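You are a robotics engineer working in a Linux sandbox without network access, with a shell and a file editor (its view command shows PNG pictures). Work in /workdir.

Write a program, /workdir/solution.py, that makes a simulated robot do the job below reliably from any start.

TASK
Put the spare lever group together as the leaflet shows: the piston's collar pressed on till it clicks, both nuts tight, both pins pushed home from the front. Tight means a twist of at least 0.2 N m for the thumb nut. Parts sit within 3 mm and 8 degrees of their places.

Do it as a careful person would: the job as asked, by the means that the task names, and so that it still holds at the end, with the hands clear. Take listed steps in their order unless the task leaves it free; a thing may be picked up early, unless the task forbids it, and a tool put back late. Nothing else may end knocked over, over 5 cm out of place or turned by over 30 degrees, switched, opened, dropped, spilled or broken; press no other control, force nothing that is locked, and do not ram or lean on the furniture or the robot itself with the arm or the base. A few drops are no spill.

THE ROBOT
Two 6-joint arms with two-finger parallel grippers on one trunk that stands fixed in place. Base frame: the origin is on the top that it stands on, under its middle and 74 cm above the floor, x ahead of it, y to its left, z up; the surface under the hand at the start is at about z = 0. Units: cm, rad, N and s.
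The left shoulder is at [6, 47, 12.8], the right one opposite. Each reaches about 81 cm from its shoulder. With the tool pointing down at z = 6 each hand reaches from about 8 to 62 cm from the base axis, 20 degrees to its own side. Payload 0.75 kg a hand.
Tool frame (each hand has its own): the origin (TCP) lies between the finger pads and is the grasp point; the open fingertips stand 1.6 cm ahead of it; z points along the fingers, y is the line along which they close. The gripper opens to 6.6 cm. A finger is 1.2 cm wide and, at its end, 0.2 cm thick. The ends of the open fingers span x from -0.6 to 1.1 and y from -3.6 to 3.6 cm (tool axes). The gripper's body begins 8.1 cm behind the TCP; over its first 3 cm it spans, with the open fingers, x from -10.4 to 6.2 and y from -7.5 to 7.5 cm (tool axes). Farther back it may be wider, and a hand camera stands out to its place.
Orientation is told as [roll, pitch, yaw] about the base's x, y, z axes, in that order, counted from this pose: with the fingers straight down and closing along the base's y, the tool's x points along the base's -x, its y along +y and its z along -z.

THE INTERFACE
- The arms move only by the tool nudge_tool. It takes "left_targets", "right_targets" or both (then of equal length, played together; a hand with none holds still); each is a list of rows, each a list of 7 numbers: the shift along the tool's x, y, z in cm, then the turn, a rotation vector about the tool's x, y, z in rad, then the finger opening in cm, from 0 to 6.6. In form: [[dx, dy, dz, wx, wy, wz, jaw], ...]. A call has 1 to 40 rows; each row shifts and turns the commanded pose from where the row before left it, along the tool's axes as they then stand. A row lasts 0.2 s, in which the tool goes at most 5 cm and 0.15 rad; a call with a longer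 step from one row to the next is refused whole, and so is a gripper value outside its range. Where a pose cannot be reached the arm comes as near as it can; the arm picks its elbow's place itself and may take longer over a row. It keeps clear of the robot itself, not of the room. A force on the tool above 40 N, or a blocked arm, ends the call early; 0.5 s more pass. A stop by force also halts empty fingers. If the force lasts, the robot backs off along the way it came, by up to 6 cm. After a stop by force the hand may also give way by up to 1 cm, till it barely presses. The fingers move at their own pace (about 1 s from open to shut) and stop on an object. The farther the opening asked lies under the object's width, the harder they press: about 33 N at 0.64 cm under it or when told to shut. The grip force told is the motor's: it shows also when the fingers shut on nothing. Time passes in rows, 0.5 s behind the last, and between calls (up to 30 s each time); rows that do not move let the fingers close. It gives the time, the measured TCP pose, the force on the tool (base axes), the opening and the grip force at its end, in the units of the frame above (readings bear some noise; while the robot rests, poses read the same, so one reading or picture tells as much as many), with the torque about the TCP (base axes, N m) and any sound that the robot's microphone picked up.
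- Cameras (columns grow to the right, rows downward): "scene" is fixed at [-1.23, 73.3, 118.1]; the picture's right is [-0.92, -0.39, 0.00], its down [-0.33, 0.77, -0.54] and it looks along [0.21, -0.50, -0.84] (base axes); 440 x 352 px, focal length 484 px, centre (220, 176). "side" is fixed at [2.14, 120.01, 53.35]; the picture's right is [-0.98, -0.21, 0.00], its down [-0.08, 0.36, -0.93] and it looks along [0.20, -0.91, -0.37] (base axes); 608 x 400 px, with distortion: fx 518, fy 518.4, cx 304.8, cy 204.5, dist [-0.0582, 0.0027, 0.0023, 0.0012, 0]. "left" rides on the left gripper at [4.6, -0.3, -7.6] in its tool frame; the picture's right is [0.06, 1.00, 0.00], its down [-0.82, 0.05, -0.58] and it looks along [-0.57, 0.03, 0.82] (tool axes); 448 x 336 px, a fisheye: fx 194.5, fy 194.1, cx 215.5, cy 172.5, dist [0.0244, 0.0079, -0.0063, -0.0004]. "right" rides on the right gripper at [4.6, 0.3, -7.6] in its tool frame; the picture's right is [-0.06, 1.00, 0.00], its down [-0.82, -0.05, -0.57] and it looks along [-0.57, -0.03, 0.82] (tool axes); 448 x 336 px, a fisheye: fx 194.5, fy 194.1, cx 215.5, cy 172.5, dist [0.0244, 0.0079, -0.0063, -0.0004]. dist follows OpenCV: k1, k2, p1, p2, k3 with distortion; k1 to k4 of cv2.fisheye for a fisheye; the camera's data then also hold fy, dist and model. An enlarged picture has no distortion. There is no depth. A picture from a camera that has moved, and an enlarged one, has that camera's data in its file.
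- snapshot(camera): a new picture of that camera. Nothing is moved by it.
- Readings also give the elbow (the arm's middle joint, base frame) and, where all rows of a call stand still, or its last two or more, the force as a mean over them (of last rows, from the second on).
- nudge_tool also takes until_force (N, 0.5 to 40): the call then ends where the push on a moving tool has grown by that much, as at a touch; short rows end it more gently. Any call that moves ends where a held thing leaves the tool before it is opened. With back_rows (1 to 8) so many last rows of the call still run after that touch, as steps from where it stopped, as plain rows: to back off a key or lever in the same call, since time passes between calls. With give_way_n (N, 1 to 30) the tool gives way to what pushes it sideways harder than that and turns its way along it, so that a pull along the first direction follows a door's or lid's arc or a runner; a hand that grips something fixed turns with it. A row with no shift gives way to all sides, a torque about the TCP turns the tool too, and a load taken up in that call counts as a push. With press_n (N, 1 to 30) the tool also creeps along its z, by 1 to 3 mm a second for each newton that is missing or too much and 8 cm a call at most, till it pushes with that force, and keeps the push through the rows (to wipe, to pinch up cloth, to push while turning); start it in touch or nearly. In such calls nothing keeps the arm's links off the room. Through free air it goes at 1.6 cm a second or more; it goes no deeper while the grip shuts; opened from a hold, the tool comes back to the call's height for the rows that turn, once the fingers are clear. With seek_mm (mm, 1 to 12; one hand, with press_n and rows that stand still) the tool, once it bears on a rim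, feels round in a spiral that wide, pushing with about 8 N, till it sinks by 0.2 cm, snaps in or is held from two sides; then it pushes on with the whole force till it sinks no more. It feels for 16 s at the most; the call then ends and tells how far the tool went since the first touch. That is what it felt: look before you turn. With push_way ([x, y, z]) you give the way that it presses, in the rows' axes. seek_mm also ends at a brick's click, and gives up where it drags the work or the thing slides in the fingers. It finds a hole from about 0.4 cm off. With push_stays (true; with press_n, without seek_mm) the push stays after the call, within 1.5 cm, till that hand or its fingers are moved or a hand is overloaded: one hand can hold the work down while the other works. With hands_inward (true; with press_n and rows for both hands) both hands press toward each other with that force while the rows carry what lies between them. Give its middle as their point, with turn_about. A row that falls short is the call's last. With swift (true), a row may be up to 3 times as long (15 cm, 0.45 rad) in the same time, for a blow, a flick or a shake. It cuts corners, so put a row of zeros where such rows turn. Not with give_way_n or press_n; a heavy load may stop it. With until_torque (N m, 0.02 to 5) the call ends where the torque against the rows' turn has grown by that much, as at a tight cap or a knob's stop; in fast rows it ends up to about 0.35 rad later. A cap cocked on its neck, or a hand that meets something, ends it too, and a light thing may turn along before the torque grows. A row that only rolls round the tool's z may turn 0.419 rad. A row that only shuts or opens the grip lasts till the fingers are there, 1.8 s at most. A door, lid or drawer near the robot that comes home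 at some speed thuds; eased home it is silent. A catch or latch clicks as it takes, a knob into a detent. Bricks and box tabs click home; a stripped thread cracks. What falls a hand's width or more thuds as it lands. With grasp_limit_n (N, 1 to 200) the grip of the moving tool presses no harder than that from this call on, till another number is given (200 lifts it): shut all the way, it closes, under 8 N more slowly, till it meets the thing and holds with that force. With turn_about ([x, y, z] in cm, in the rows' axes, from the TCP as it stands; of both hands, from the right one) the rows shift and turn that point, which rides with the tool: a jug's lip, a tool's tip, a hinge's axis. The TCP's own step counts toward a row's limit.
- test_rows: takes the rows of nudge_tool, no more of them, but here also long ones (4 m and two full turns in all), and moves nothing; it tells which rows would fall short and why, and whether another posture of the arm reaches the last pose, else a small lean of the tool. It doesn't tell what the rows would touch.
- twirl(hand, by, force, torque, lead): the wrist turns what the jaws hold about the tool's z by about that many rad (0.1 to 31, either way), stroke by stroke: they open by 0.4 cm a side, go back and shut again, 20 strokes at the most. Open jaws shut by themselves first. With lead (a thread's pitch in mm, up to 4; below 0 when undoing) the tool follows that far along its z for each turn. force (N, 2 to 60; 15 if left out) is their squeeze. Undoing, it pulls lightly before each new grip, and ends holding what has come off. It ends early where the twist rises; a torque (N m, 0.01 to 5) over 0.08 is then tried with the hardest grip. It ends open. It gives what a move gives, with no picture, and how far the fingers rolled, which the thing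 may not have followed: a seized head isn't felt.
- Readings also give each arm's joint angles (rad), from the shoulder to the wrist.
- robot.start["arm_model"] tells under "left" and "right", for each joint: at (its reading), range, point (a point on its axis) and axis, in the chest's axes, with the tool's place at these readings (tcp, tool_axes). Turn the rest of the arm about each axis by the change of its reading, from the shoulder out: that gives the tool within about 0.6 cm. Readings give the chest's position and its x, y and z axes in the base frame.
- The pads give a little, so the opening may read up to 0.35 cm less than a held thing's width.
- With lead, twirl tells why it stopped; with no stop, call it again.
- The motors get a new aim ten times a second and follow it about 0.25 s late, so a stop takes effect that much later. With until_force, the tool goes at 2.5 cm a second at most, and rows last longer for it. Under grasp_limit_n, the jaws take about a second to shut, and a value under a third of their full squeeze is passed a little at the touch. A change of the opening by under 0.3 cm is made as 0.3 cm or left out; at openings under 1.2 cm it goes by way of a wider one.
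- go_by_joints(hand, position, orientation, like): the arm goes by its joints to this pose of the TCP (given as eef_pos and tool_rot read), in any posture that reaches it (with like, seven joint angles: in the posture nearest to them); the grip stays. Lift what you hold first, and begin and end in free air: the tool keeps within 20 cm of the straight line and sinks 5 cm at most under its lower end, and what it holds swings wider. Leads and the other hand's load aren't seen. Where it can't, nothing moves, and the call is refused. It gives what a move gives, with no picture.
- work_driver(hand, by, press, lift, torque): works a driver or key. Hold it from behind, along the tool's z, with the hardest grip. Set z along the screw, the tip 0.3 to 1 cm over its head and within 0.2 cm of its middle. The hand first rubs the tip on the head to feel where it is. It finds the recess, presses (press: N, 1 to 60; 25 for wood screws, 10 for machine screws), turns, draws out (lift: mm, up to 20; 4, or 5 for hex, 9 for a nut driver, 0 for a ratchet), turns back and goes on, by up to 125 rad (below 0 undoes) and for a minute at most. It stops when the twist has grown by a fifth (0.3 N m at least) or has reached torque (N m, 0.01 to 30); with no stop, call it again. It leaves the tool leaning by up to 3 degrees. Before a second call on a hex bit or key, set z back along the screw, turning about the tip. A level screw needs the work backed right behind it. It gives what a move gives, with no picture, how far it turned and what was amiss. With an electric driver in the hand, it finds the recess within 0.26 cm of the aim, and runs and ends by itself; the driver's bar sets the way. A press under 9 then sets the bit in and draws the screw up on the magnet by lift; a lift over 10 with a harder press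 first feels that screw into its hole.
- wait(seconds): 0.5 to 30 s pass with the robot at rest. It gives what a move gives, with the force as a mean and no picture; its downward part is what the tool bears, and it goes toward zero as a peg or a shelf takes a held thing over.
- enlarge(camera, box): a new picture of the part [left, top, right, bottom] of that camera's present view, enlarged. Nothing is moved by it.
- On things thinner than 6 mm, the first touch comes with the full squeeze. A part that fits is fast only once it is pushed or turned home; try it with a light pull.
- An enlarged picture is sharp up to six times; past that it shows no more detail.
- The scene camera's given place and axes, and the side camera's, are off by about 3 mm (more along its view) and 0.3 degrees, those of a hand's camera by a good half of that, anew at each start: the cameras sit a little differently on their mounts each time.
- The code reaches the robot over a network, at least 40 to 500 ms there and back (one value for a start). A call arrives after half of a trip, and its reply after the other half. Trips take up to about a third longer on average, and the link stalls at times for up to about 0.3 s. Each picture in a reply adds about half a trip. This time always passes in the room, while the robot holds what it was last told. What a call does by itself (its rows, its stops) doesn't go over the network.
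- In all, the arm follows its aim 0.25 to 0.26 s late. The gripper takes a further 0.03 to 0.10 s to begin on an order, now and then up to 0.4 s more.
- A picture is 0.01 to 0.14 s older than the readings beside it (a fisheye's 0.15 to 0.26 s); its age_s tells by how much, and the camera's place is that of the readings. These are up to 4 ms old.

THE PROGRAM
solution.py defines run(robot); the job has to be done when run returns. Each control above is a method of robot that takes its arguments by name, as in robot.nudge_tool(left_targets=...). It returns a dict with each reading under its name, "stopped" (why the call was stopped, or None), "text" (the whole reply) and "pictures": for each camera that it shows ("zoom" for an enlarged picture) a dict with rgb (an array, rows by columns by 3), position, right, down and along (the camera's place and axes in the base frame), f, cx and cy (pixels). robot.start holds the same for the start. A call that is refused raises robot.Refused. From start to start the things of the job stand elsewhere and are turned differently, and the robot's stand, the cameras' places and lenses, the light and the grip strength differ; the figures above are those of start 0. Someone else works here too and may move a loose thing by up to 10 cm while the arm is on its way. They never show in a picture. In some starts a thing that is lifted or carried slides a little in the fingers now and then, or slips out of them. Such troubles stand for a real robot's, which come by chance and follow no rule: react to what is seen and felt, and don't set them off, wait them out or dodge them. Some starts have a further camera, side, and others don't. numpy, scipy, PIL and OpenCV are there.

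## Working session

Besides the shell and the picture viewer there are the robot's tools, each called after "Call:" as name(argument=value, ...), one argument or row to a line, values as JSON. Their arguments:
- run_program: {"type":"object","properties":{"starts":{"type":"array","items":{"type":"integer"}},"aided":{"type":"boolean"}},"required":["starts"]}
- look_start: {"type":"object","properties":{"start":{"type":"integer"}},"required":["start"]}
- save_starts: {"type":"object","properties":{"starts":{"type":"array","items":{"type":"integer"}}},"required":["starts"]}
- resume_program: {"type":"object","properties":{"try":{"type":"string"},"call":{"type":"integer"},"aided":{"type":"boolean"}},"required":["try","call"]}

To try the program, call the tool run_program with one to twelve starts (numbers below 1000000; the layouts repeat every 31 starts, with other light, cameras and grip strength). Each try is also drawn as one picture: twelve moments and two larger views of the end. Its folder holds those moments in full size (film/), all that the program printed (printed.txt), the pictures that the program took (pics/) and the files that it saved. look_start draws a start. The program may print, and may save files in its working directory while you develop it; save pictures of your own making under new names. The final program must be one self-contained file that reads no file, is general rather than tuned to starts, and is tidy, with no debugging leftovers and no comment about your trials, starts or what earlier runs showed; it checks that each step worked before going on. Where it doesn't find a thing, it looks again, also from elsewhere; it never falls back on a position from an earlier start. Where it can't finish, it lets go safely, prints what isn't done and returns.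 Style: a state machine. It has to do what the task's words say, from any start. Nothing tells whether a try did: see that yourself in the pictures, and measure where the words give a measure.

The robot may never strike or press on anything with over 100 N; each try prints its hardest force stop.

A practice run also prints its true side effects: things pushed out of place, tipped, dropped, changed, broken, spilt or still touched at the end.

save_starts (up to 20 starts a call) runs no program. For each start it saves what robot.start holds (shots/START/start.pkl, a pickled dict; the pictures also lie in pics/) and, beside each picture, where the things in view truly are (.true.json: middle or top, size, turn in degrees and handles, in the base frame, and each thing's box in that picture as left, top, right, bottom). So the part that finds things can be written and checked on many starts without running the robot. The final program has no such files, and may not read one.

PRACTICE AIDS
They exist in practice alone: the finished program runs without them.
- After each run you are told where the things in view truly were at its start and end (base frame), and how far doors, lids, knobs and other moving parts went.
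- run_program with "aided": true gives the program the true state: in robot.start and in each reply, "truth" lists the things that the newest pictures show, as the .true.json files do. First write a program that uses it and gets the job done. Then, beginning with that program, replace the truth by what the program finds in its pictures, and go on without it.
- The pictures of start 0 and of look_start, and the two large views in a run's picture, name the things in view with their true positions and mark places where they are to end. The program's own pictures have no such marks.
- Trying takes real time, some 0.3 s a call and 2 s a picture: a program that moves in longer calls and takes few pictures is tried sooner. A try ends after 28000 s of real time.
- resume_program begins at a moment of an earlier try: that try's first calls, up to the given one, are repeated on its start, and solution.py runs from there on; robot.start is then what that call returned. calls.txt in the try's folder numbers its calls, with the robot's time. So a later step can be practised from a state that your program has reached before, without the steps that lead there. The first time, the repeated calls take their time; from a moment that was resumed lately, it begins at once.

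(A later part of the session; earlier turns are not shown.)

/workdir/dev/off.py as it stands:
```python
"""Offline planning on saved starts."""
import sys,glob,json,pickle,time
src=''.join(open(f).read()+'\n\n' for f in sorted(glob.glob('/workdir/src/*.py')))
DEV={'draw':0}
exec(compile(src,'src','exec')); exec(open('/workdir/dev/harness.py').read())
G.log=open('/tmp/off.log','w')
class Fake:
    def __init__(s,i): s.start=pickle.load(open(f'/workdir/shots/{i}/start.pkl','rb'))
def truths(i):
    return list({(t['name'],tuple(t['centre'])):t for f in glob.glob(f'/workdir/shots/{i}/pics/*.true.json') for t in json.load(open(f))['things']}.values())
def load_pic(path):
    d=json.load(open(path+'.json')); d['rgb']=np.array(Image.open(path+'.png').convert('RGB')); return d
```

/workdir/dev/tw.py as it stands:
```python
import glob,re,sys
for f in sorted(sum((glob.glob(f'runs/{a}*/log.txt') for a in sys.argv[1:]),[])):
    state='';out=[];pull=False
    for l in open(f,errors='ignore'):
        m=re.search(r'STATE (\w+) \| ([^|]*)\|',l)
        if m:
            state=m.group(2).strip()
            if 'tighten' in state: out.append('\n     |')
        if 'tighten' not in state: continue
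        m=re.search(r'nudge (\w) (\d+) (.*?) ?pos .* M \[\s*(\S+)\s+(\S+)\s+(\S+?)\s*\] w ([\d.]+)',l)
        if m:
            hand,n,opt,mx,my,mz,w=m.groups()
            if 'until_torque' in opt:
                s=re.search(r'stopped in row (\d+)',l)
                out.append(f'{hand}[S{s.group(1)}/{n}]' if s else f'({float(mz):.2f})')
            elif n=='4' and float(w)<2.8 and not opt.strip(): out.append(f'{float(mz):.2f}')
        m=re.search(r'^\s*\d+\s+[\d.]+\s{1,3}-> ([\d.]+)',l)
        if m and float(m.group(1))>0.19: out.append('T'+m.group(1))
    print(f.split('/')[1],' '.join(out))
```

Call:
run_program(
  starts=[1034,1035,1036,1037,1038,1039,1040,1041,1042,1043,1044,1045],
)

```text
start 1034: the program ran to its end; ended at 1586 s after 951 calls; force stops 0; side effects: none; picture: runs/096_start1034/film.png
truly, at the start (base frame, cm): spare group head middle [36.6, 6.1, 7.9], turned -93.0 degrees; cylinder liner middle [23.1, 9.8, 3.2], turned 133.0 degrees; piston middle [47.5, 33.5, 6.4], turned -79.0 degrees; piston seal middle [17.4, 31.2, 0.4], turned -158.0 degrees; piston seal middle [37.0, 33.2, 0.4], turned 134.0 degrees; spacer ring middle [49.0, 16.5, 0.4], turned 136.0 degrees; cylinder cover middle [31.5, -17.6, 2.3], turned -121.0 degrees; hand lever middle [37.9, -29.2, 3.9], turned -121.0 degrees; cross pin middle [29.1, -27.2, 3.4], turned -121.0 degrees; cross pin middle [26.5, -31.5, 3.4], turned -121.0 degrees; piston collar middle [27.3, 26.7, 0.8], turned -60.0 degrees; thumb nut middle [20.9, -21.7, 1.6], turned -121.0 degrees; thumb nut middle [17.2, -28.3, 1.6], turned -85.0 degrees; parts board middle [30.3, -24.5, 2.4], turned -121.0 degrees; lever group leaflet middle [64.1, 1.7, 13.3], turned -89.0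 degrees; mill crank middle [41.6, 49.2, 16.3], turned -90.0 degrees
truly, at the end (base frame, cm): spare group head middle [36.6, 6.1, 7.9], turned -93.0 degrees; cylinder liner middle [36.9, 10.1, 6.4], turned 132.0 degrees; piston middle [36.8, 10.0, 9.4], turned 87.0 degrees; piston seal middle [36.8, 10.1, 5.8], turned -148.0 degrees; piston seal middle [36.8, 10.1, 4.2], turned 86.0 degrees; spacer ring middle [36.9, 10.0, 5.0], turned -160.0 degrees; cylinder cover middle [36.8, 10.0, 10.1], turned 87.0 degrees; hand lever middle [36.6, 4.6, 14.8], turned -93.0 degrees; cross pin middle [36.7, 14.9, 14.8], turned -91.0 degrees; cross pin middle [36.4, 10.0, 14.8], turned -83.0 degrees; piston collar middle [36.8, 10.0, 7.1], turned -71.0 degrees; thumb nut middle [32.2, 10.4, 11.4], turned -138.0 degrees; thumb nut middle [41.4, 9.8, 11.4], turned -50.0 degrees; mill crank middle [41.6, 49.2, 16.3], turned -90.0 degrees; crank nut middle [41.6, 53.4, 16.3], turned -90.0 degrees; mill hopper middle [41.6, 53.4, 11.5], turned -90.0 degrees
Trouble while trying to tighten a thumb nut: the fingers are not level with the thumb nut
The lever group is put together.

start 1035: the program ran to its end; ended at 1665 s after 923 calls; force stops 0; side effects: none; picture: runs/096_start1035/film.png
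truly, at the start (base frame, cm): spare group head middle [39.3, 6.4, 7.9], turned -74.0 degrees; cylinder liner middle [29.6, 23.5, 3.2], turned 173.0 degrees; piston middle [46.1, 31.8, 6.4], turned -139.0 degrees; piston seal middle [29.0, 37.8, 0.4], turned 118.0 degrees; piston seal middle [9.7, 15.1, 0.4], turned 73.0 degrees; spacer ring middle [24.2, 12.1, 0.4], turned -131.0 degrees; cylinder cover middle [28.6, -12.9, 2.3], turned -91.0 degrees; hand lever middle [40.0, -19.7, 3.9], turned -91.0 degrees; cross pin middle [31.4, -22.5, 3.4], turned -91.0 degrees; cross pin middle [31.3, -27.5, 3.4], turned -91.0 degrees; piston collar middle [40.7, 24.3, 0.8], turned -97.0 degrees; thumb nut middle [20.0, -21.4, 1.6], turned 146.0 degrees; thumb nut middle [21.4, -27.8, 1.6], turned -91.0 degrees; parts board middle [31.0, -19.5, 2.4], turned -91.0 degrees; lever group leaflet middle [62.0, 0.5, 13.3], turned -85.0 degrees; mill crank middle [41.6, 49.2, 16.3], turned -90.0 degrees
truly, at the end (base frame, cm): spare group head middle [39.3, 6.4, 7.9], turned -74.0 degrees; cylinder liner middle [38.2, 10.2, 6.4], turned 149.0 degrees; piston middle [38.2, 10.2, 9.4], turned 106.0 degrees; piston seal middle [38.2, 10.2, 5.8], turned 60.0 degrees; piston seal middle [38.2, 10.2, 4.2], turned 105.0 degrees; spacer ring middle [38.2, 10.2, 5.0], turned -174.0 degrees; cylinder cover middle [38.1, 10.2, 10.1], turned -75.0 degrees; hand lever middle [39.7, 5.0, 14.8], turned -74.0 degrees; cross pin middle [36.5, 14.7, 14.8], turned -71.0 degrees; cross pin middle [37.8, 10.1, 14.8], turned -69.0 degrees; piston collar middle [38.2, 10.2, 7.1], turned -80.0 degrees; thumb nut middle [33.8, 9.0, 11.4], turned 119.0 degrees; thumb nut middle [42.6, 11.5, 11.4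], turned -14.0 degrees; mill crank middle [41.6, 49.2, 16.3], turned -90.0 degrees; crank nut middle [41.6, 53.4, 16.3], turned -90.0 degrees; mill hopper middle [41.6, 53.4, 11.5], turned -90.0 degrees
The lever group is put together.

start 1036: the program ran to its end; ended at 1540 s after 879 calls; force stops 0; side effects: none; picture: runs/096_start1036/film.png
truly, at the start (base frame, cm): spare group head middle [40.4, -1.2, 7.9], turned -140.0 degrees; cylinder liner middle [20.6, 3.1, 3.2], turned -56.0 degrees; piston middle [47.5, 25.6, 6.4], turned -84.0 degrees; piston seal middle [38.3, 35.8, 0.4], turned -99.0 degrees; piston seal middle [23.2, 31.4, 0.4], turned 175.0 degrees; spacer ring middle [46.4, 17.0, 0.4], turned 76.0 degrees; cylinder cover middle [24.3, -21.4, 2.3], turned -95.0 degrees; hand lever middle [35.2, -28.9, 3.9], turned -95.0 degrees; cross pin middle [26.4, -31.1, 3.4], turned -95.0 degrees; cross pin middle [26.0, -36.0, 3.4], turned -95.0 degrees; piston collar middle [35.0, 19.5, 0.8], turned 141.0 degrees; thumb nut middle [16.6, -29.8, 1.6], turned -95.0 degrees; thumb nut middle [16.1, -35.8, 1.6], turned -95.0 degrees; parts board middle [26.3, -28.0, 2.4], turned -95.0 degrees; lever group leaflet middle [63.9, -1.7, 13.3], turned -90.0 degrees; mill crank middle [41.6, 44.2, 16.3], turned -90.0 degrees
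truly, at the end (base frame, cm): spare group head middle [40.4, -1.2, 7.9], turned -140.0 degrees; cylinder liner middle [43.4, 1.3, 6.4], turned -28.0 degrees; piston middle [43.4, 1.3, 9.4], turned -140.0 degrees; piston seal middle [43.4, 1.3, 5.8], turned 127.0 degrees; piston seal middle [43.4, 1.3, 4.2], turned -27.0 degrees; spacer ring middle [43.4, 1.3, 5.0], turned 111.0 degrees; cylinder cover middle [43.4, 1.3, 10.1], turned 40.0 degrees; hand lever middle [39.4, -2.3, 14.8], turned -139.0 degrees; cross pin middle [46.8, 4.8, 14.8], turned -131.0 degrees; cross pin middle [43.2, 1.6, 14.8], turned 14.0 degrees; piston collar middle [43.4, 1.3, 7.1], turned 29.0 degrees; thumb nut middle [46.4, -2.1, 11.4], turned 160.0 degrees; thumb nut middle [40.5, 4.9, 11.4], turned -56.0 degrees; crank nut middle [41.6, 48.4, 16.3], turned -90.0 degrees; mill crank middle [41.6, 44.2, 16.3], turned -90.0 degrees; mill hopper middle [41.6, 48.4, 11.5], turned -90.0 degrees
The lever group is put together.

start 1037: the program ran to its end; ended at 1341 s after 824 calls; force stops 0; side effects: none; picture: runs/096_start1037/film.png
truly, at the start (base frame, cm): spare group head middle [26.9, -8.4, 7.9], turned 7.0 degrees; cylinder liner middle [41.6, 5.4, 3.2], turned -69.0 degrees; piston middle [34.1, 23.3, 6.4], turned -94.0 degrees; piston seal middle [14.0, 16.2, 0.4], turned 80.0 degrees; piston seal middle [36.1, 15.5, 0.4], turned 126.0 degrees; spacer ring middle [46.5, -4.4, 0.4], turned -24.0 degrees; cylinder cover middle [27.6, -29.9, 2.3], turned -68.0 degrees; hand lever middle [40.7, -31.7, 3.9], turned -68.0 degrees; cross pin middle [33.9, -37.6, 3.4], turned -68.0 degrees; cross pin middle [35.8, -42.2, 3.4], turned -68.0 degrees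; piston collar middle [45.0, 15.2, 0.8], turned -96.0 degrees; thumb nut middle [23.8, -39.6, 1.6], turned 154.0 degrees; thumb nut middle [26.8, -46.5, 1.6], turned -68.0 degrees; crank nut middle [41.6, 43.4, 16.3], turned -90.0 degrees; mill crank middle [41.6, 39.2, 16.3], turned -90.0 degrees; mill hopper middle [41.6, 43.4, 11.5], turned -90.0 degrees
truly, at the end (base frame, cm): spare group head middle [26.9, -8.4, 7.9], turned 7.0 degrees; cylinder liner middle [23.0, -8.9, 6.4], turned 0.0 degrees; piston middle [23.0, -8.9, 9.4], turned -173.0 degrees; piston seal middle [23.0, -8.9, 5.8], turned -128.0 degrees; piston seal middle [23.0, -8.9, 4.2], turned -64.0 degrees; cylinder cover middle [23.0, -8.9, 10.1], turned 7.0 degrees; hand lever middle [28.4, -8.1, 14.8], turned 8.0 degrees; cross pin middle [18.3, -9.9, 14.8], turned 11.0 degrees; cross pin middle [23.1, -9.3, 14.8], turned 6.0 degrees; piston collar middle [23.0, -8.9, 7.1], turned -119.0 degrees; thumb nut middle [23.5, -13.5, 11.4], turned 118.0 degrees; thumb nut middle [22.4, -4.3, 11.4], turned 10.0 degrees; crank nut middle [41.6, 43.4, 16.3], turned -90.0 degrees; mill crank middle [41.6, 39.2, 16.3], turned -90.0 degrees; mill hopper middle [41.6, 43.4, 11.5], turned -90.0 degrees; ring burr middle [41.6, 43.4, 8.0], turned -90.0 degrees
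Trouble while trying to put a pin in: the right arm fell short
Trouble while trying to put a pin in: the right arm fell short
The lever group is put together.

start 1038: the program ran to its end; ended at 1488 s after 930 calls; force stops 0; side effects: none; picture: runs/096_start1038/film.png
truly, at the start (base frame, cm): spare group head middle [35.7, -1.4, 7.9], turned -88.0 degrees; cylinder liner middle [27.9, 24.9, 3.2], turned -58.0 degrees; piston middle [45.2, 23.5, 6.4], turned 54.0 degrees; piston seal middle [45.0, 14.8, 0.4], turned -47.0 degrees; piston seal middle [45.8, -7.1, 0.4], turned 91.0 degrees; spacer ring middle [30.4, 16.0, 0.4], turned -74.0 degrees; cylinder cover middle [34.5, -23.1, 2.3], turned -92.0 degrees; hand lever middle [45.7, -30.1, 3.9], turned -92.0 degrees; cross pin middle [36.9, -32.7, 3.4], turned -92.0 degrees; cross pin middle [36.7, -37.7, 3.4], turned -92.0 degrees; piston collar middle [46.7, 4.3, 0.8], turned -103.0 degrees; thumb nut middle [27.1, -31.8, 1.6], turned -92.0 degrees; thumb nut middle [26.0, -39.6, 1.6], turned -146.0 degrees; parts board middle [36.7, -29.7, 2.4], turned -92.0 degrees; lever group leaflet middle [62.4, -10.1, 13.3], turned -90.0 degrees; mill crank middle [41.6, 39.2, 16.3], turned -90.0 degrees
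truly, at the end (base frame, cm): spare group head middle [35.6, -1.4, 7.9], turned -88.0 degrees; cylinder liner middle [35.6, 2.5, 6.4], turned -66.0 degrees; piston middle [35.5, 2.5, 9.4], turned -88.0 degrees; piston seal middle [35.5, 2.5, 5.8], turned -40.0 degrees; piston seal middle [35.5, 2.5, 4.2], turned 45.0 degrees; spacer ring middle [35.5, 2.5, 5.0], turned -18.0 degrees; cylinder cover middle [35.5, 2.5, 10.1], turned 92.0 degrees; hand lever middle [35.8, -2.9, 14.8], turned -88.0 degrees; cross pin middle [34.9, 7.3, 14.8], turned -84.0 degrees; cross pin middle [35.1, 2.5, 14.8], turned -86.0 degrees; piston collar middle [35.5, 2.5, 7.1], turned -101.0 degrees; thumb nut middle [40.1, 2.7, 11.4], turned 133.0 degrees; thumb nut middle [30.9, 2.4, 11.4], turned 146.0 degrees; crank nut middle [41.6, 43.4, 16.3], turned -90.0 degrees; mill crank middle [41.6, 39.2, 16.3], turned -90.0 degrees; mill hopper middle [41.6, 43.4, 11.5], turned -90.0 degrees
Trouble while trying to put the collar on: the left arm stopped in row 7 (left hand): the held thing left the tool; the commanded pose is now the measured one
Trouble while trying to start a thumb nut: the thumb nut is not where it was
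The lever group is put together.

start 1039: the program ran to its end; ended at 1419 s after 911 calls; force stops 0; side effects: none; picture: runs/096_start1039/film.png
truly, at the start (base frame, cm): spare group head middle [35.6, 6.4, 7.9], turned -90.0 degrees; cylinder liner middle [36.7, 22.9, 3.2], turned 1.0 degrees; piston middle [34.5, 36.6, 6.4], turned -33.0 degrees; piston seal middle [23.4, 14.6, 0.4], turned 15.0 degrees; piston seal middle [47.1, -5.9, 0.4], turned -91.0 degrees; spacer ring middle [20.8, 31.1, 0.4], turned -153.0 degrees; cylinder cover middle [32.2, -17.2, 2.3], turned -88.0 degrees; hand lever middle [43.9, -23.4, 3.9], turned -88.0 degrees; cross pin middle [35.4, -26.6, 3.4], turned -88.0 degrees; cross pin middle [35.6, -31.6, 3.4], turned -88.0 degrees; piston collar middle [49.3, 21.4, 0.8], turned -111.0 degrees; thumb nut middle [25.5, -26.5, 1.6], turned -88.0 degrees; thumb nut middle [25.7, -32.5, 1.6], turned -88.0 degrees; crank nut middle [41.6, 53.4, 16.3], turned -90.0 degrees; mill hopper middle [41.6, 53.4, 11.5], turned -90.0 degrees; ring burr middle [41.6, 53.4, 8.0], turned -90.0 degrees
truly, at the end (base frame, cm): spare group head middle [35.6, 6.4, 7.9], turned -90.0 degrees; cylinder liner middle [35.6, 10.4, 6.4], turned -162.0 degrees; piston middle [35.6, 10.3, 9.4], turned -90.0 degrees; piston seal middle [35.6, 10.3, 4.2], turned -90.0 degrees; piston seal middle [35.6, 10.4, 5.8], turned -63.0 degrees; spacer ring middle [35.7, 10.3, 5.0], turned -164.0 degrees; cylinder cover middle [35.6, 10.3, 10.1], turned 90.0 degrees; hand lever middle [35.6, 5.0, 14.8], turned -90.0 degrees; cross pin middle [35.2, 15.2, 14.8], turned -80.0 degrees; cross pin middle [35.2, 10.4, 14.8], turned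 -80.0 degrees; piston collar middle [35.6, 10.3, 7.1], turned -61.0 degrees; thumb nut middle [40.2, 10.4, 11.4], turned -3.0 degrees; thumb nut middle [31.0, 10.4, 11.4], turned 63.0 degrees; mill crank middle [41.6, 49.2, 16.3], turned -90.0 degrees; crank nut middle [41.6, 53.4, 16.3], turned -90.0 degrees; mill hopper middle [41.6, 53.4, 11.5], turned -90.0 degrees
The lever group is put together.

start 1040: the program ran to its end; ended at 1544 s after 848 calls; force stops 0; side effects: none; picture: runs/096_start1040/film.png
truly, at the start (base frame, cm): spare group head middle [22.6, 3.9, 7.9], turned 92.0 degrees; cylinder liner middle [41.3, 14.6, 3.2], turned -15.0 degrees; piston middle [43.5, 29.8, 6.4], turned -131.0 degrees; piston seal middle [4.6, 12.2, 0.4], turned 91.0 degrees; piston seal middle [12.6, 32.5, 0.4], turned -155.0 degrees; spacer ring middle [22.5, 19.1, 0.4], turned -83.0 degrees; cylinder cover middle [21.5, -19.0, 2.3], turned -87.0 degrees; hand lever middle [33.4, -24.9, 3.9], turned -87.0 degrees; cross pin middle [24.9, -28.3, 3.4], turned -87.0 degrees; cross pin middle [25.2, -33.3, 3.4], turned -87.0 degrees; piston collar middle [30.7, 21.3, 0.8], turned -120.0 degrees; thumb nut middle [15.0, -28.4, 1.6], turned -87.0 degrees; thumb nut middle [15.6, -36.2, 1.6], turned 148.0 degrees; crank nut middle [36.6, 48.4, 16.3], turned -90.0 degrees; mill crank middle [36.6, 44.2, 16.3], turned -90.0 degrees; mill hopper middle [36.6, 48.4, 11.5], turned -90.0 degrees
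truly, at the end (base frame, cm): spare group head middle [22.6, 3.9, 7.9], turned 92.0 degrees; cylinder liner middle [22.8, -0.1, 6.4], turned -27.0 degrees; piston middle [22.8, -0.1, 9.4], turned 92.0 degrees; piston seal middle [22.8, -0.1, 5.8], turned 120.0 degrees; piston seal middle [22.8, -0.1, 4.2], turned -7.0 degrees; spacer ring middle [22.8, -0.1, 5.0], turned -66.0 degrees; cylinder cover middle [22.8, 0.0, 10.1], turned -88.0 degrees; hand lever middle [22.6, 5.3, 14.8], turned 92.0 degrees; cross pin middle [23.3, -4.9, 14.8], turned 91.0 degrees; cross pin middle [23.2, -0.1, 14.8], turned 91.0 degrees; piston collar middle [22.8, -0.1, 7.1], turned -147.0 degrees; thumb nut middle [18.2, -0.3, 11.4], turned -134.0 degrees; thumb nut middle [27.4, 0.1, 11.4], turned 170.0 degrees; crank nut middle [36.6, 48.4, 16.3], turned -90.0 degrees; mill crank middle [36.6, 44.2, 16.3], turned -90.0 degrees; mill hopper middle [36.6, 48.4, 11.5], turned -90.0 degrees
The lever group is put together.

start 1041: the program ran to its end; ended at 1356 s after 854 calls; force stops 0; side effects: none; picture: runs/096_start1041/film.png
truly, at the start (base frame, cm): spare group head middle [34.0, 3.6, 7.9], turned -93.0 degrees; cylinder liner middle [34.1, 33.2, 3.2], turned -118.0 degrees; piston middle [48.2, 30.7, 6.4], turned -7.0 degrees; piston seal middle [45.3, 11.5, 0.4], turned 52.0 degrees; piston seal middle [20.4, 4.4, 0.4], turned -68.0 degrees; spacer ring middle [29.9, 20.1, 0.4], turned 87.0 degrees; cylinder cover middle [29.0, -17.2, 2.3], turned -108.0 degrees; hand lever middle [37.9, -27.0, 3.9], turned -108.0 degrees; cross pin middle [28.8, -27.2, 3.4], turned -108.0 degrees; cross pin middle [27.3, -31.9, 3.4], turned -108.0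 degrees; piston collar middle [39.3, 25.0, 0.8], turned -79.0 degrees; thumb nut middle [19.6, -23.7, 1.6], turned -108.0 degrees; thumb nut middle [17.8, -29.4, 1.6], turned -108.0 degrees; parts board middle [29.4, -24.2, 2.4], turned -108.0 degrees; lever group leaflet middle [64.9, 2.9, 13.3], turned -90.0 degrees; mill crank middle [41.6, 49.2, 16.3], turned -90.0 degrees
truly, at the end (base frame, cm): spare group head middle [34.0, 3.6, 7.9], turned -93.0 degrees; cylinder liner middle [34.2, 7.6, 6.4], turned -152.0 degrees; piston middle [34.2, 7.6, 9.4], turned -93.0 degrees; piston seal middle [34.2, 7.6, 4.2], turned -178.0 degrees; piston seal middle [34.2, 7.6, 5.8], turned -155.0 degrees; spacer ring middle [34.2, 7.6, 5.0], turned 143.0 degrees; cylinder cover middle [34.2, 7.5, 10.1], turned 86.0 degrees; hand lever middle [33.9, 2.2, 14.8], turned -94.0 degrees; cross pin middle [34.1, 12.4, 14.8], turned -84.0 degrees; cross pin middle [33.8, 7.6, 14.8], turned -88.0 degrees; piston collar middle [34.2, 7.6, 7.1], turned -113.0 degrees; thumb nut middle [38.8, 7.3, 11.4], turned -39.0 degrees; thumb nut middle [29.6, 7.9, 11.4], turned -156.0 degrees; mill crank middle [41.6, 49.2, 16.3], turned -90.0 degrees; crank nut middle [41.6, 53.4, 16.3], turned -90.0 degrees; mill hopper middle [41.6, 53.4, 11.5], turned -90.0 degrees
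The lever group is put together.

start 1042: the program ran to its end; ended at 671 s after 400 calls; force stops 0; side effects: none; picture: runs/096_start1042/film.png
truly, at the start (base frame, cm): spare group head middle [32.6, 8.1, 7.9], turned -89.0 degrees; cylinder liner middle [39.1, 29.5, 3.2], turned 66.0 degrees; piston middle [34.9, 39.9, 6.4], turned -82.0 degrees; piston seal middle [21.1, 0.0, 0.4], turned -142.0 degrees; piston seal middle [15.8, 31.0, 0.4], turned 113.0 degrees; spacer ring middle [25.7, 38.6, 0.4], turned -10.0 degrees; cylinder cover middle [26.7, -21.2, 2.3], turned -60.0 degrees; hand lever middle [39.9, -21.2, 3.9], turned -60.0 degrees; cross pin middle [33.9, -28.0, 3.4], turned -60.0 degrees; cross pin middle [36.3, -32.4, 3.4], turned -60.0 degrees; piston collar middle [29.4, 27.4, 0.8], turned -112.0 degrees; thumb nut middle [25.0, -32.5, 1.6], turned -60.0 degrees; thumb nut middle [28.0, -37.7, 1.6], turned -60.0 degrees; parts board middle [32.0, -25.6, 2.4], turned -60.0 degrees; lever group leaflet middle [65.1, 1.7, 13.3], turned -90.0 degrees
truly, at the end (base frame, cm): spare group head middle [32.6, 8.1, 7.9], turned -89.0 degrees; cylinder liner middle [32.6, 12.1, 6.4], turned 43.0 degrees; piston middle [32.6, 12.1, 9.4], turned 89.0 degrees; piston seal middle [32.6, 12.0, 4.2], turned -138.0 degrees; piston seal middle [32.6, 12.1, 5.8], turned 135.0 degrees; spacer ring middle [32.7, 12.1, 5.0], turned 0.0 degrees; cylinder cover middle [8.6, -0.8, 0.5], turned 160.0 degrees; hand lever middle [39.9, -21.2, 3.9], turned -60.0 degrees; cross pin middle [33.9, -28.0, 3.4], turned -60.0 degrees; cross pin middle [36.3, -32.4, 3.4], turned -60.0 degrees; piston collar middle [32.6, 12.1, 7.1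], turned -133.0 degrees; thumb nut middle [25.0, -32.5, 1.6], turned -60.0 degrees; thumb nut middle [28.0, -37.7, 1.6], turned -60.0 degrees; mill crank middle [41.6, 49.2, 16.3], turned -90.0 degrees; crank nut middle [41.6, 53.4, 16.3], turned -90.0 degrees; mill hopper middle [41.6, 53.4, 11.5], turned -90.0 degrees
Trouble while trying to put the second seal on: the seal is not where it was
Trouble while trying to put the cover on: the right arm stopped in row 3 (right hand): the held thing left the tool; the commanded pose is now the measured one
Trouble while trying to put the cover on: no grip for the cover
Trouble while trying to put the cover on: no grip for the cover
Trouble while trying to put the cover on: no grip for the cover
Trouble while trying to put the cover on: no grip for the cover
Trouble while trying to put the cover on: no grip for the cover
Trouble while trying to put the cover on: no grip for the cover
Not done: put the cover on; start a thumb nut; run a thumb nut down; start a thumb nut; run a thumb nut down; tighten a thumb nut; tighten a thumb nut; turn the piston rod into line; put the lever on; put a pin in; put a pin in; push a pin home; push a pin home

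start 1043: the program ran to its end; ended at 1744 s after 893 calls; force stops 0; side effects: none; picture: runs/096_start1043/film.png
truly, at the start (base frame, cm): spare group head middle [21.5, 3.7, 7.9], turned -75.0 degrees; cylinder liner middle [32.3, 29.1, 3.2], turned -88.0 degrees; piston middle [47.3, 26.7, 6.4], turned -85.0 degrees; piston seal middle [46.4, 9.0, 0.4], turned 91.0 degrees; piston seal middle [41.4, -2.0, 0.4], turned -14.0 degrees; spacer ring middle [16.1, 26.2, 0.4], turned 98.0 degrees; cylinder cover middle [32.5, -18.1, 2.3], turned -89.0 degrees; hand lever middle [44.1, -24.5, 3.9], turned -89.0 degrees; cross pin middle [35.5, -27.5, 3.4], turned -89.0 degrees; cross pin middle [35.6, -32.5, 3.4], turned -89.0 degrees; piston collar middle [38.5, 10.5, 0.8], turned -89.0 degrees; thumb nut middle [25.6, -27.2, 1.6], turned -89.0 degrees; thumb nut middle [25.7, -33.2, 1.6], turned -89.0 degrees; parts board middle [35.1, -24.5, 2.4], turned -89.0 degrees; lever group leaflet middle [63.9, -3.4, 13.3], turned -91.0 degrees
truly, at the end (base frame, cm): spare group head middle [21.5, 3.7, 7.9], turned -75.0 degrees; cylinder liner middle [20.5, 7.6, 6.4], turned -100.0 degrees; piston middle [20.5, 7.5, 9.4], turned -75.0 degrees; piston seal middle [20.5, 7.6, 4.2], turned 82.0 degrees; piston seal middle [20.5, 7.6, 5.8], turned 1.0 degrees; spacer ring middle [20.5, 7.5, 5.0], turned 103.0 degrees; cylinder cover middle [20.5, 7.5, 10.1], turned -75.0 degrees; hand lever middle [22.0, 2.4, 14.8], turned -74.0 degrees; cross pin middle [18.8, 12.1, 14.8], turned -74.0 degrees; cross pin middle [20.1, 7.4, 14.8], turned -72.0 degrees; piston collar middle [20.5, 7.5, 7.1], turned -118.0 degrees; thumb nut middle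 [16.0, 6.4, 11.4], turned 124.0 degrees; thumb nut middle [24.9, 8.8, 11.4], turned -94.0 degrees; mill crank middle [41.6, 49.2, 16.3], turned -90.0 degrees; crank nut middle [41.6, 53.4, 16.3], turned -90.0 degrees; mill hopper middle [41.6, 53.4, 11.5], turned -90.0 degrees
The lever group is put together.

start 1044: the program ran to its end; ended at 1419 s after 896 calls; force stops 0; side effects: none; picture: runs/096_start1044/film.png
truly, at the start (base frame, cm): spare group head middle [23.9, 7.0, 7.9], turned -67.0 degrees; cylinder liner middle [40.7, 23.8, 3.2], turned -110.0 degrees; piston middle [46.0, 35.6, 6.4], turned -65.0 degrees; piston seal middle [7.5, 21.0, 0.4], turned 35.0 degrees; piston seal middle [33.8, 33.7, 0.4], turned 7.0 degrees; spacer ring middle [38.4, 15.4, 0.4], turned -96.0 degrees; cylinder cover middle [34.0, -15.7, 2.3], turned -84.0 degrees; hand lever middle [46.1, -20.9, 3.9], turned -84.0 degrees; cross pin middle [37.9, -24.8, 3.4], turned -84.0 degrees; cross pin middle [38.5, -29.8, 3.4], turned -84.0 degrees; piston collar middle [32.3, 26.8, 0.8], turned -108.0 degrees; thumb nut middle [28.0, -25.4, 1.6], turned -84.0 degrees; thumb nut middle [28.7, -31.4, 1.6], turned -84.0 degrees; parts board middle [37.2, -21.9, 2.4], turned -84.0 degrees; lever group leaflet middle [64.6, 1.6, 13.3], turned -90.0 degrees; mill crank middle [41.6, 49.2, 16.3], turned -90.0 degrees
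truly, at the end (base frame, cm): spare group head middle [23.9, 7.0, 7.9], turned -67.0 degrees; cylinder liner middle [22.3, 10.7, 6.4], turned -112.0 degrees; piston middle [22.3, 10.7, 9.4], turned -67.0 degrees; piston seal middle [22.3, 10.6, 5.8], turned 109.0 degrees; piston seal middle [22.3, 10.6, 4.2], turned 0.0 degrees; spacer ring middle [22.4, 10.6, 5.0], turned -67.0 degrees; cylinder cover middle [22.3, 10.6, 10.1], turned 113.0 degrees; hand lever middle [24.5, 5.7, 14.8], turned -67.0 degrees; cross pin middle [20.0, 14.9, 14.8], turned -66.0 degrees; cross pin middle [21.9, 10.5, 14.8], turned -63.0 degrees; piston collar middle [22.3, 10.7, 7.1], turned -141.0 degrees; thumb nut middle [18.1, 8.9, 11.4], turned -80.0 degrees; thumb nut middle [26.5, 12.5, 11.4], turned 66.0 degrees; mill crank middle [41.6, 49.2, 16.3], turned -90.0 degrees; crank nut middle [41.6, 53.4, 16.3], turned -90.0 degrees; mill hopper middle [41.6, 53.4, 11.5], turned -90.0 degrees
Trouble while trying to put the cover on: the cover is not where it was
The lever group is put together.

start 1045: the program ran to its end; ended at 1519 s after 882 calls; force stops 0; side effects: none; picture: runs/096_start1045/film.png
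truly, at the start (base frame, cm): spare group head middle [31.3, 3.5, 7.9], turned -77.0 degrees; cylinder liner middle [25.8, 39.2, 3.2], turned 75.0 degrees; piston middle [45.8, 25.6, 6.4], turned 4.0 degrees; piston seal middle [17.2, 14.6, 0.4], turned -129.0 degrees; piston seal middle [44.2, 14.6, 0.4], turned 74.0 degrees; spacer ring middle [26.0, 22.6, 0.4], turned 24.0 degrees; cylinder cover middle [31.1, -16.1, 2.3], turned -86.0 degrees; hand lever middle [43.1, -21.9, 3.9], turned -86.0 degrees; cross pin middle [34.7, -25.4, 3.4], turned -86.0 degrees; cross pin middle [35.1, -30.4, 3.4], turned -86.0 degrees; piston collar middle [35.9, 29.3, 0.8], turned -67.0 degrees; thumb nut middle [24.8, -25.6, 1.6], turned -86.0 degrees; thumb nut middle [25.3, -31.6, 1.6], turned -86.0 degrees; parts board middle [34.1, -22.4, 2.4], turned -86.0 degrees; lever group leaflet middle [62.5, 1.2, 13.3], turned -89.0 degrees; mill crank middle [41.6, 49.2, 16.3], turned -90.0 degrees
truly, at the end (base frame, cm): spare group head middle [31.3, 3.5, 7.9], turned -77.0 degrees; cylinder liner middle [30.4, 7.4, 6.4], turned 43.0 degrees; piston middle [30.4, 7.4, 9.4], turned -78.0 degrees; piston seal middle [30.4, 7.4, 4.2], turned -100.0 degrees; piston seal middle [30.3, 7.4, 5.8], turned 134.0 degrees; spacer ring middle [30.3, 7.4, 5.0], turned 8.0 degrees; cylinder cover middle [30.4, 7.4, 10.1], turned 102.0 degrees; hand lever middle [31.6, 2.2, 14.8], turned -77.0 degrees; cross pin middle [28.9, 12.0, 14.8], turned -71.0 degrees; cross pin middle [30.0, 7.3, 14.8], turned -71.0 degrees; piston collar middle [30.4, 7.4, 7.1], turned -119.0 degrees; thumb nut middle [25.9, 6.4, 11.4], turned 143.0 degrees; thumb nut middle [34.9, 8.4, 11.4], turned -90.0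 degrees; mill crank middle [41.6, 49.2, 16.3], turned -90.0 degrees; crank nut middle [41.6, 53.4, 16.3], turned -90.0 degrees; mill hopper middle [41.6, 53.4, 11.5], turned -90.0 degrees
The lever group is put together.
```

```bash
cd /workdir; cat dev/fin2.py | head -30; python3 dev/fin2.py 096; python3 dev/tw.py 096; ls runs/096_start1042 runs/096_start1042/film; grep -n "left the tool" runs/096_start1042/calls.txt
```

```text
"""final truth in the head's frame, condensed; flags what is off"""
exec(open('/workdir/dev/off.py').read())
for f in sorted(sum((glob.glob(f'/workdir/runs/{a}*/calls.pkl') for a in sys.argv[1:]),[])):
    T={}
    for n,name,k,r in pickle.load(open(f,'rb')):
        L=truth_list(r)
        for nm in {t['name'] for t in L}:
            mine=[t for t in L if t['name']==nm]
            if len(mine)>=len(T.get(nm,[])): T[nm]=mine
    H=inv(true_pose(T['spare group head'][0]))
    lev=carry(H,T['hand lever'][0]['centre'])-(5.42,0,14.8)
    pins=sorted((carry(H,t['centre'])-(0,-.39,14.8) for t in T['cross pin']),key=lambda p:p[0])
    pins=[p-(x,0,0) for p,x in zip(pins,(-4.8,0))]
    log=open(f.replace('calls.pkl','log.txt'),errors='ignore').read()
    part=log[log.find('STATE fit | put a pin in'):]
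    fails=len([1 for l in part.splitlines() if '    -> ' in l and 1.5<float(l.split('-> ')[1].split()[0] if l.split('-> ')[1][0] in '0123456789' else 0)<2.9])
    print(f.split('/')[3],'lever %.2f %.2f'%tuple(lev[:2]),'pins',*['%.2f %.2f'%tuple(p[:2]) for p in pins],'blocked',fails,'<<<' if max(norm(p) for p in [lev]+pins)>0.28 else '')
runs/096_start1042:
calls.txt
film
film.png
pics
printed.txt
solution.py

runs/096_start1042/film:
00_0s.png
01_34s.png
02_62s.png
03_77s.png
04_110s.png
05_154s.png
06_217s.png
07_301s.png
08_405s.png
09_476s.png
10_573s.png
11_671s.png
```

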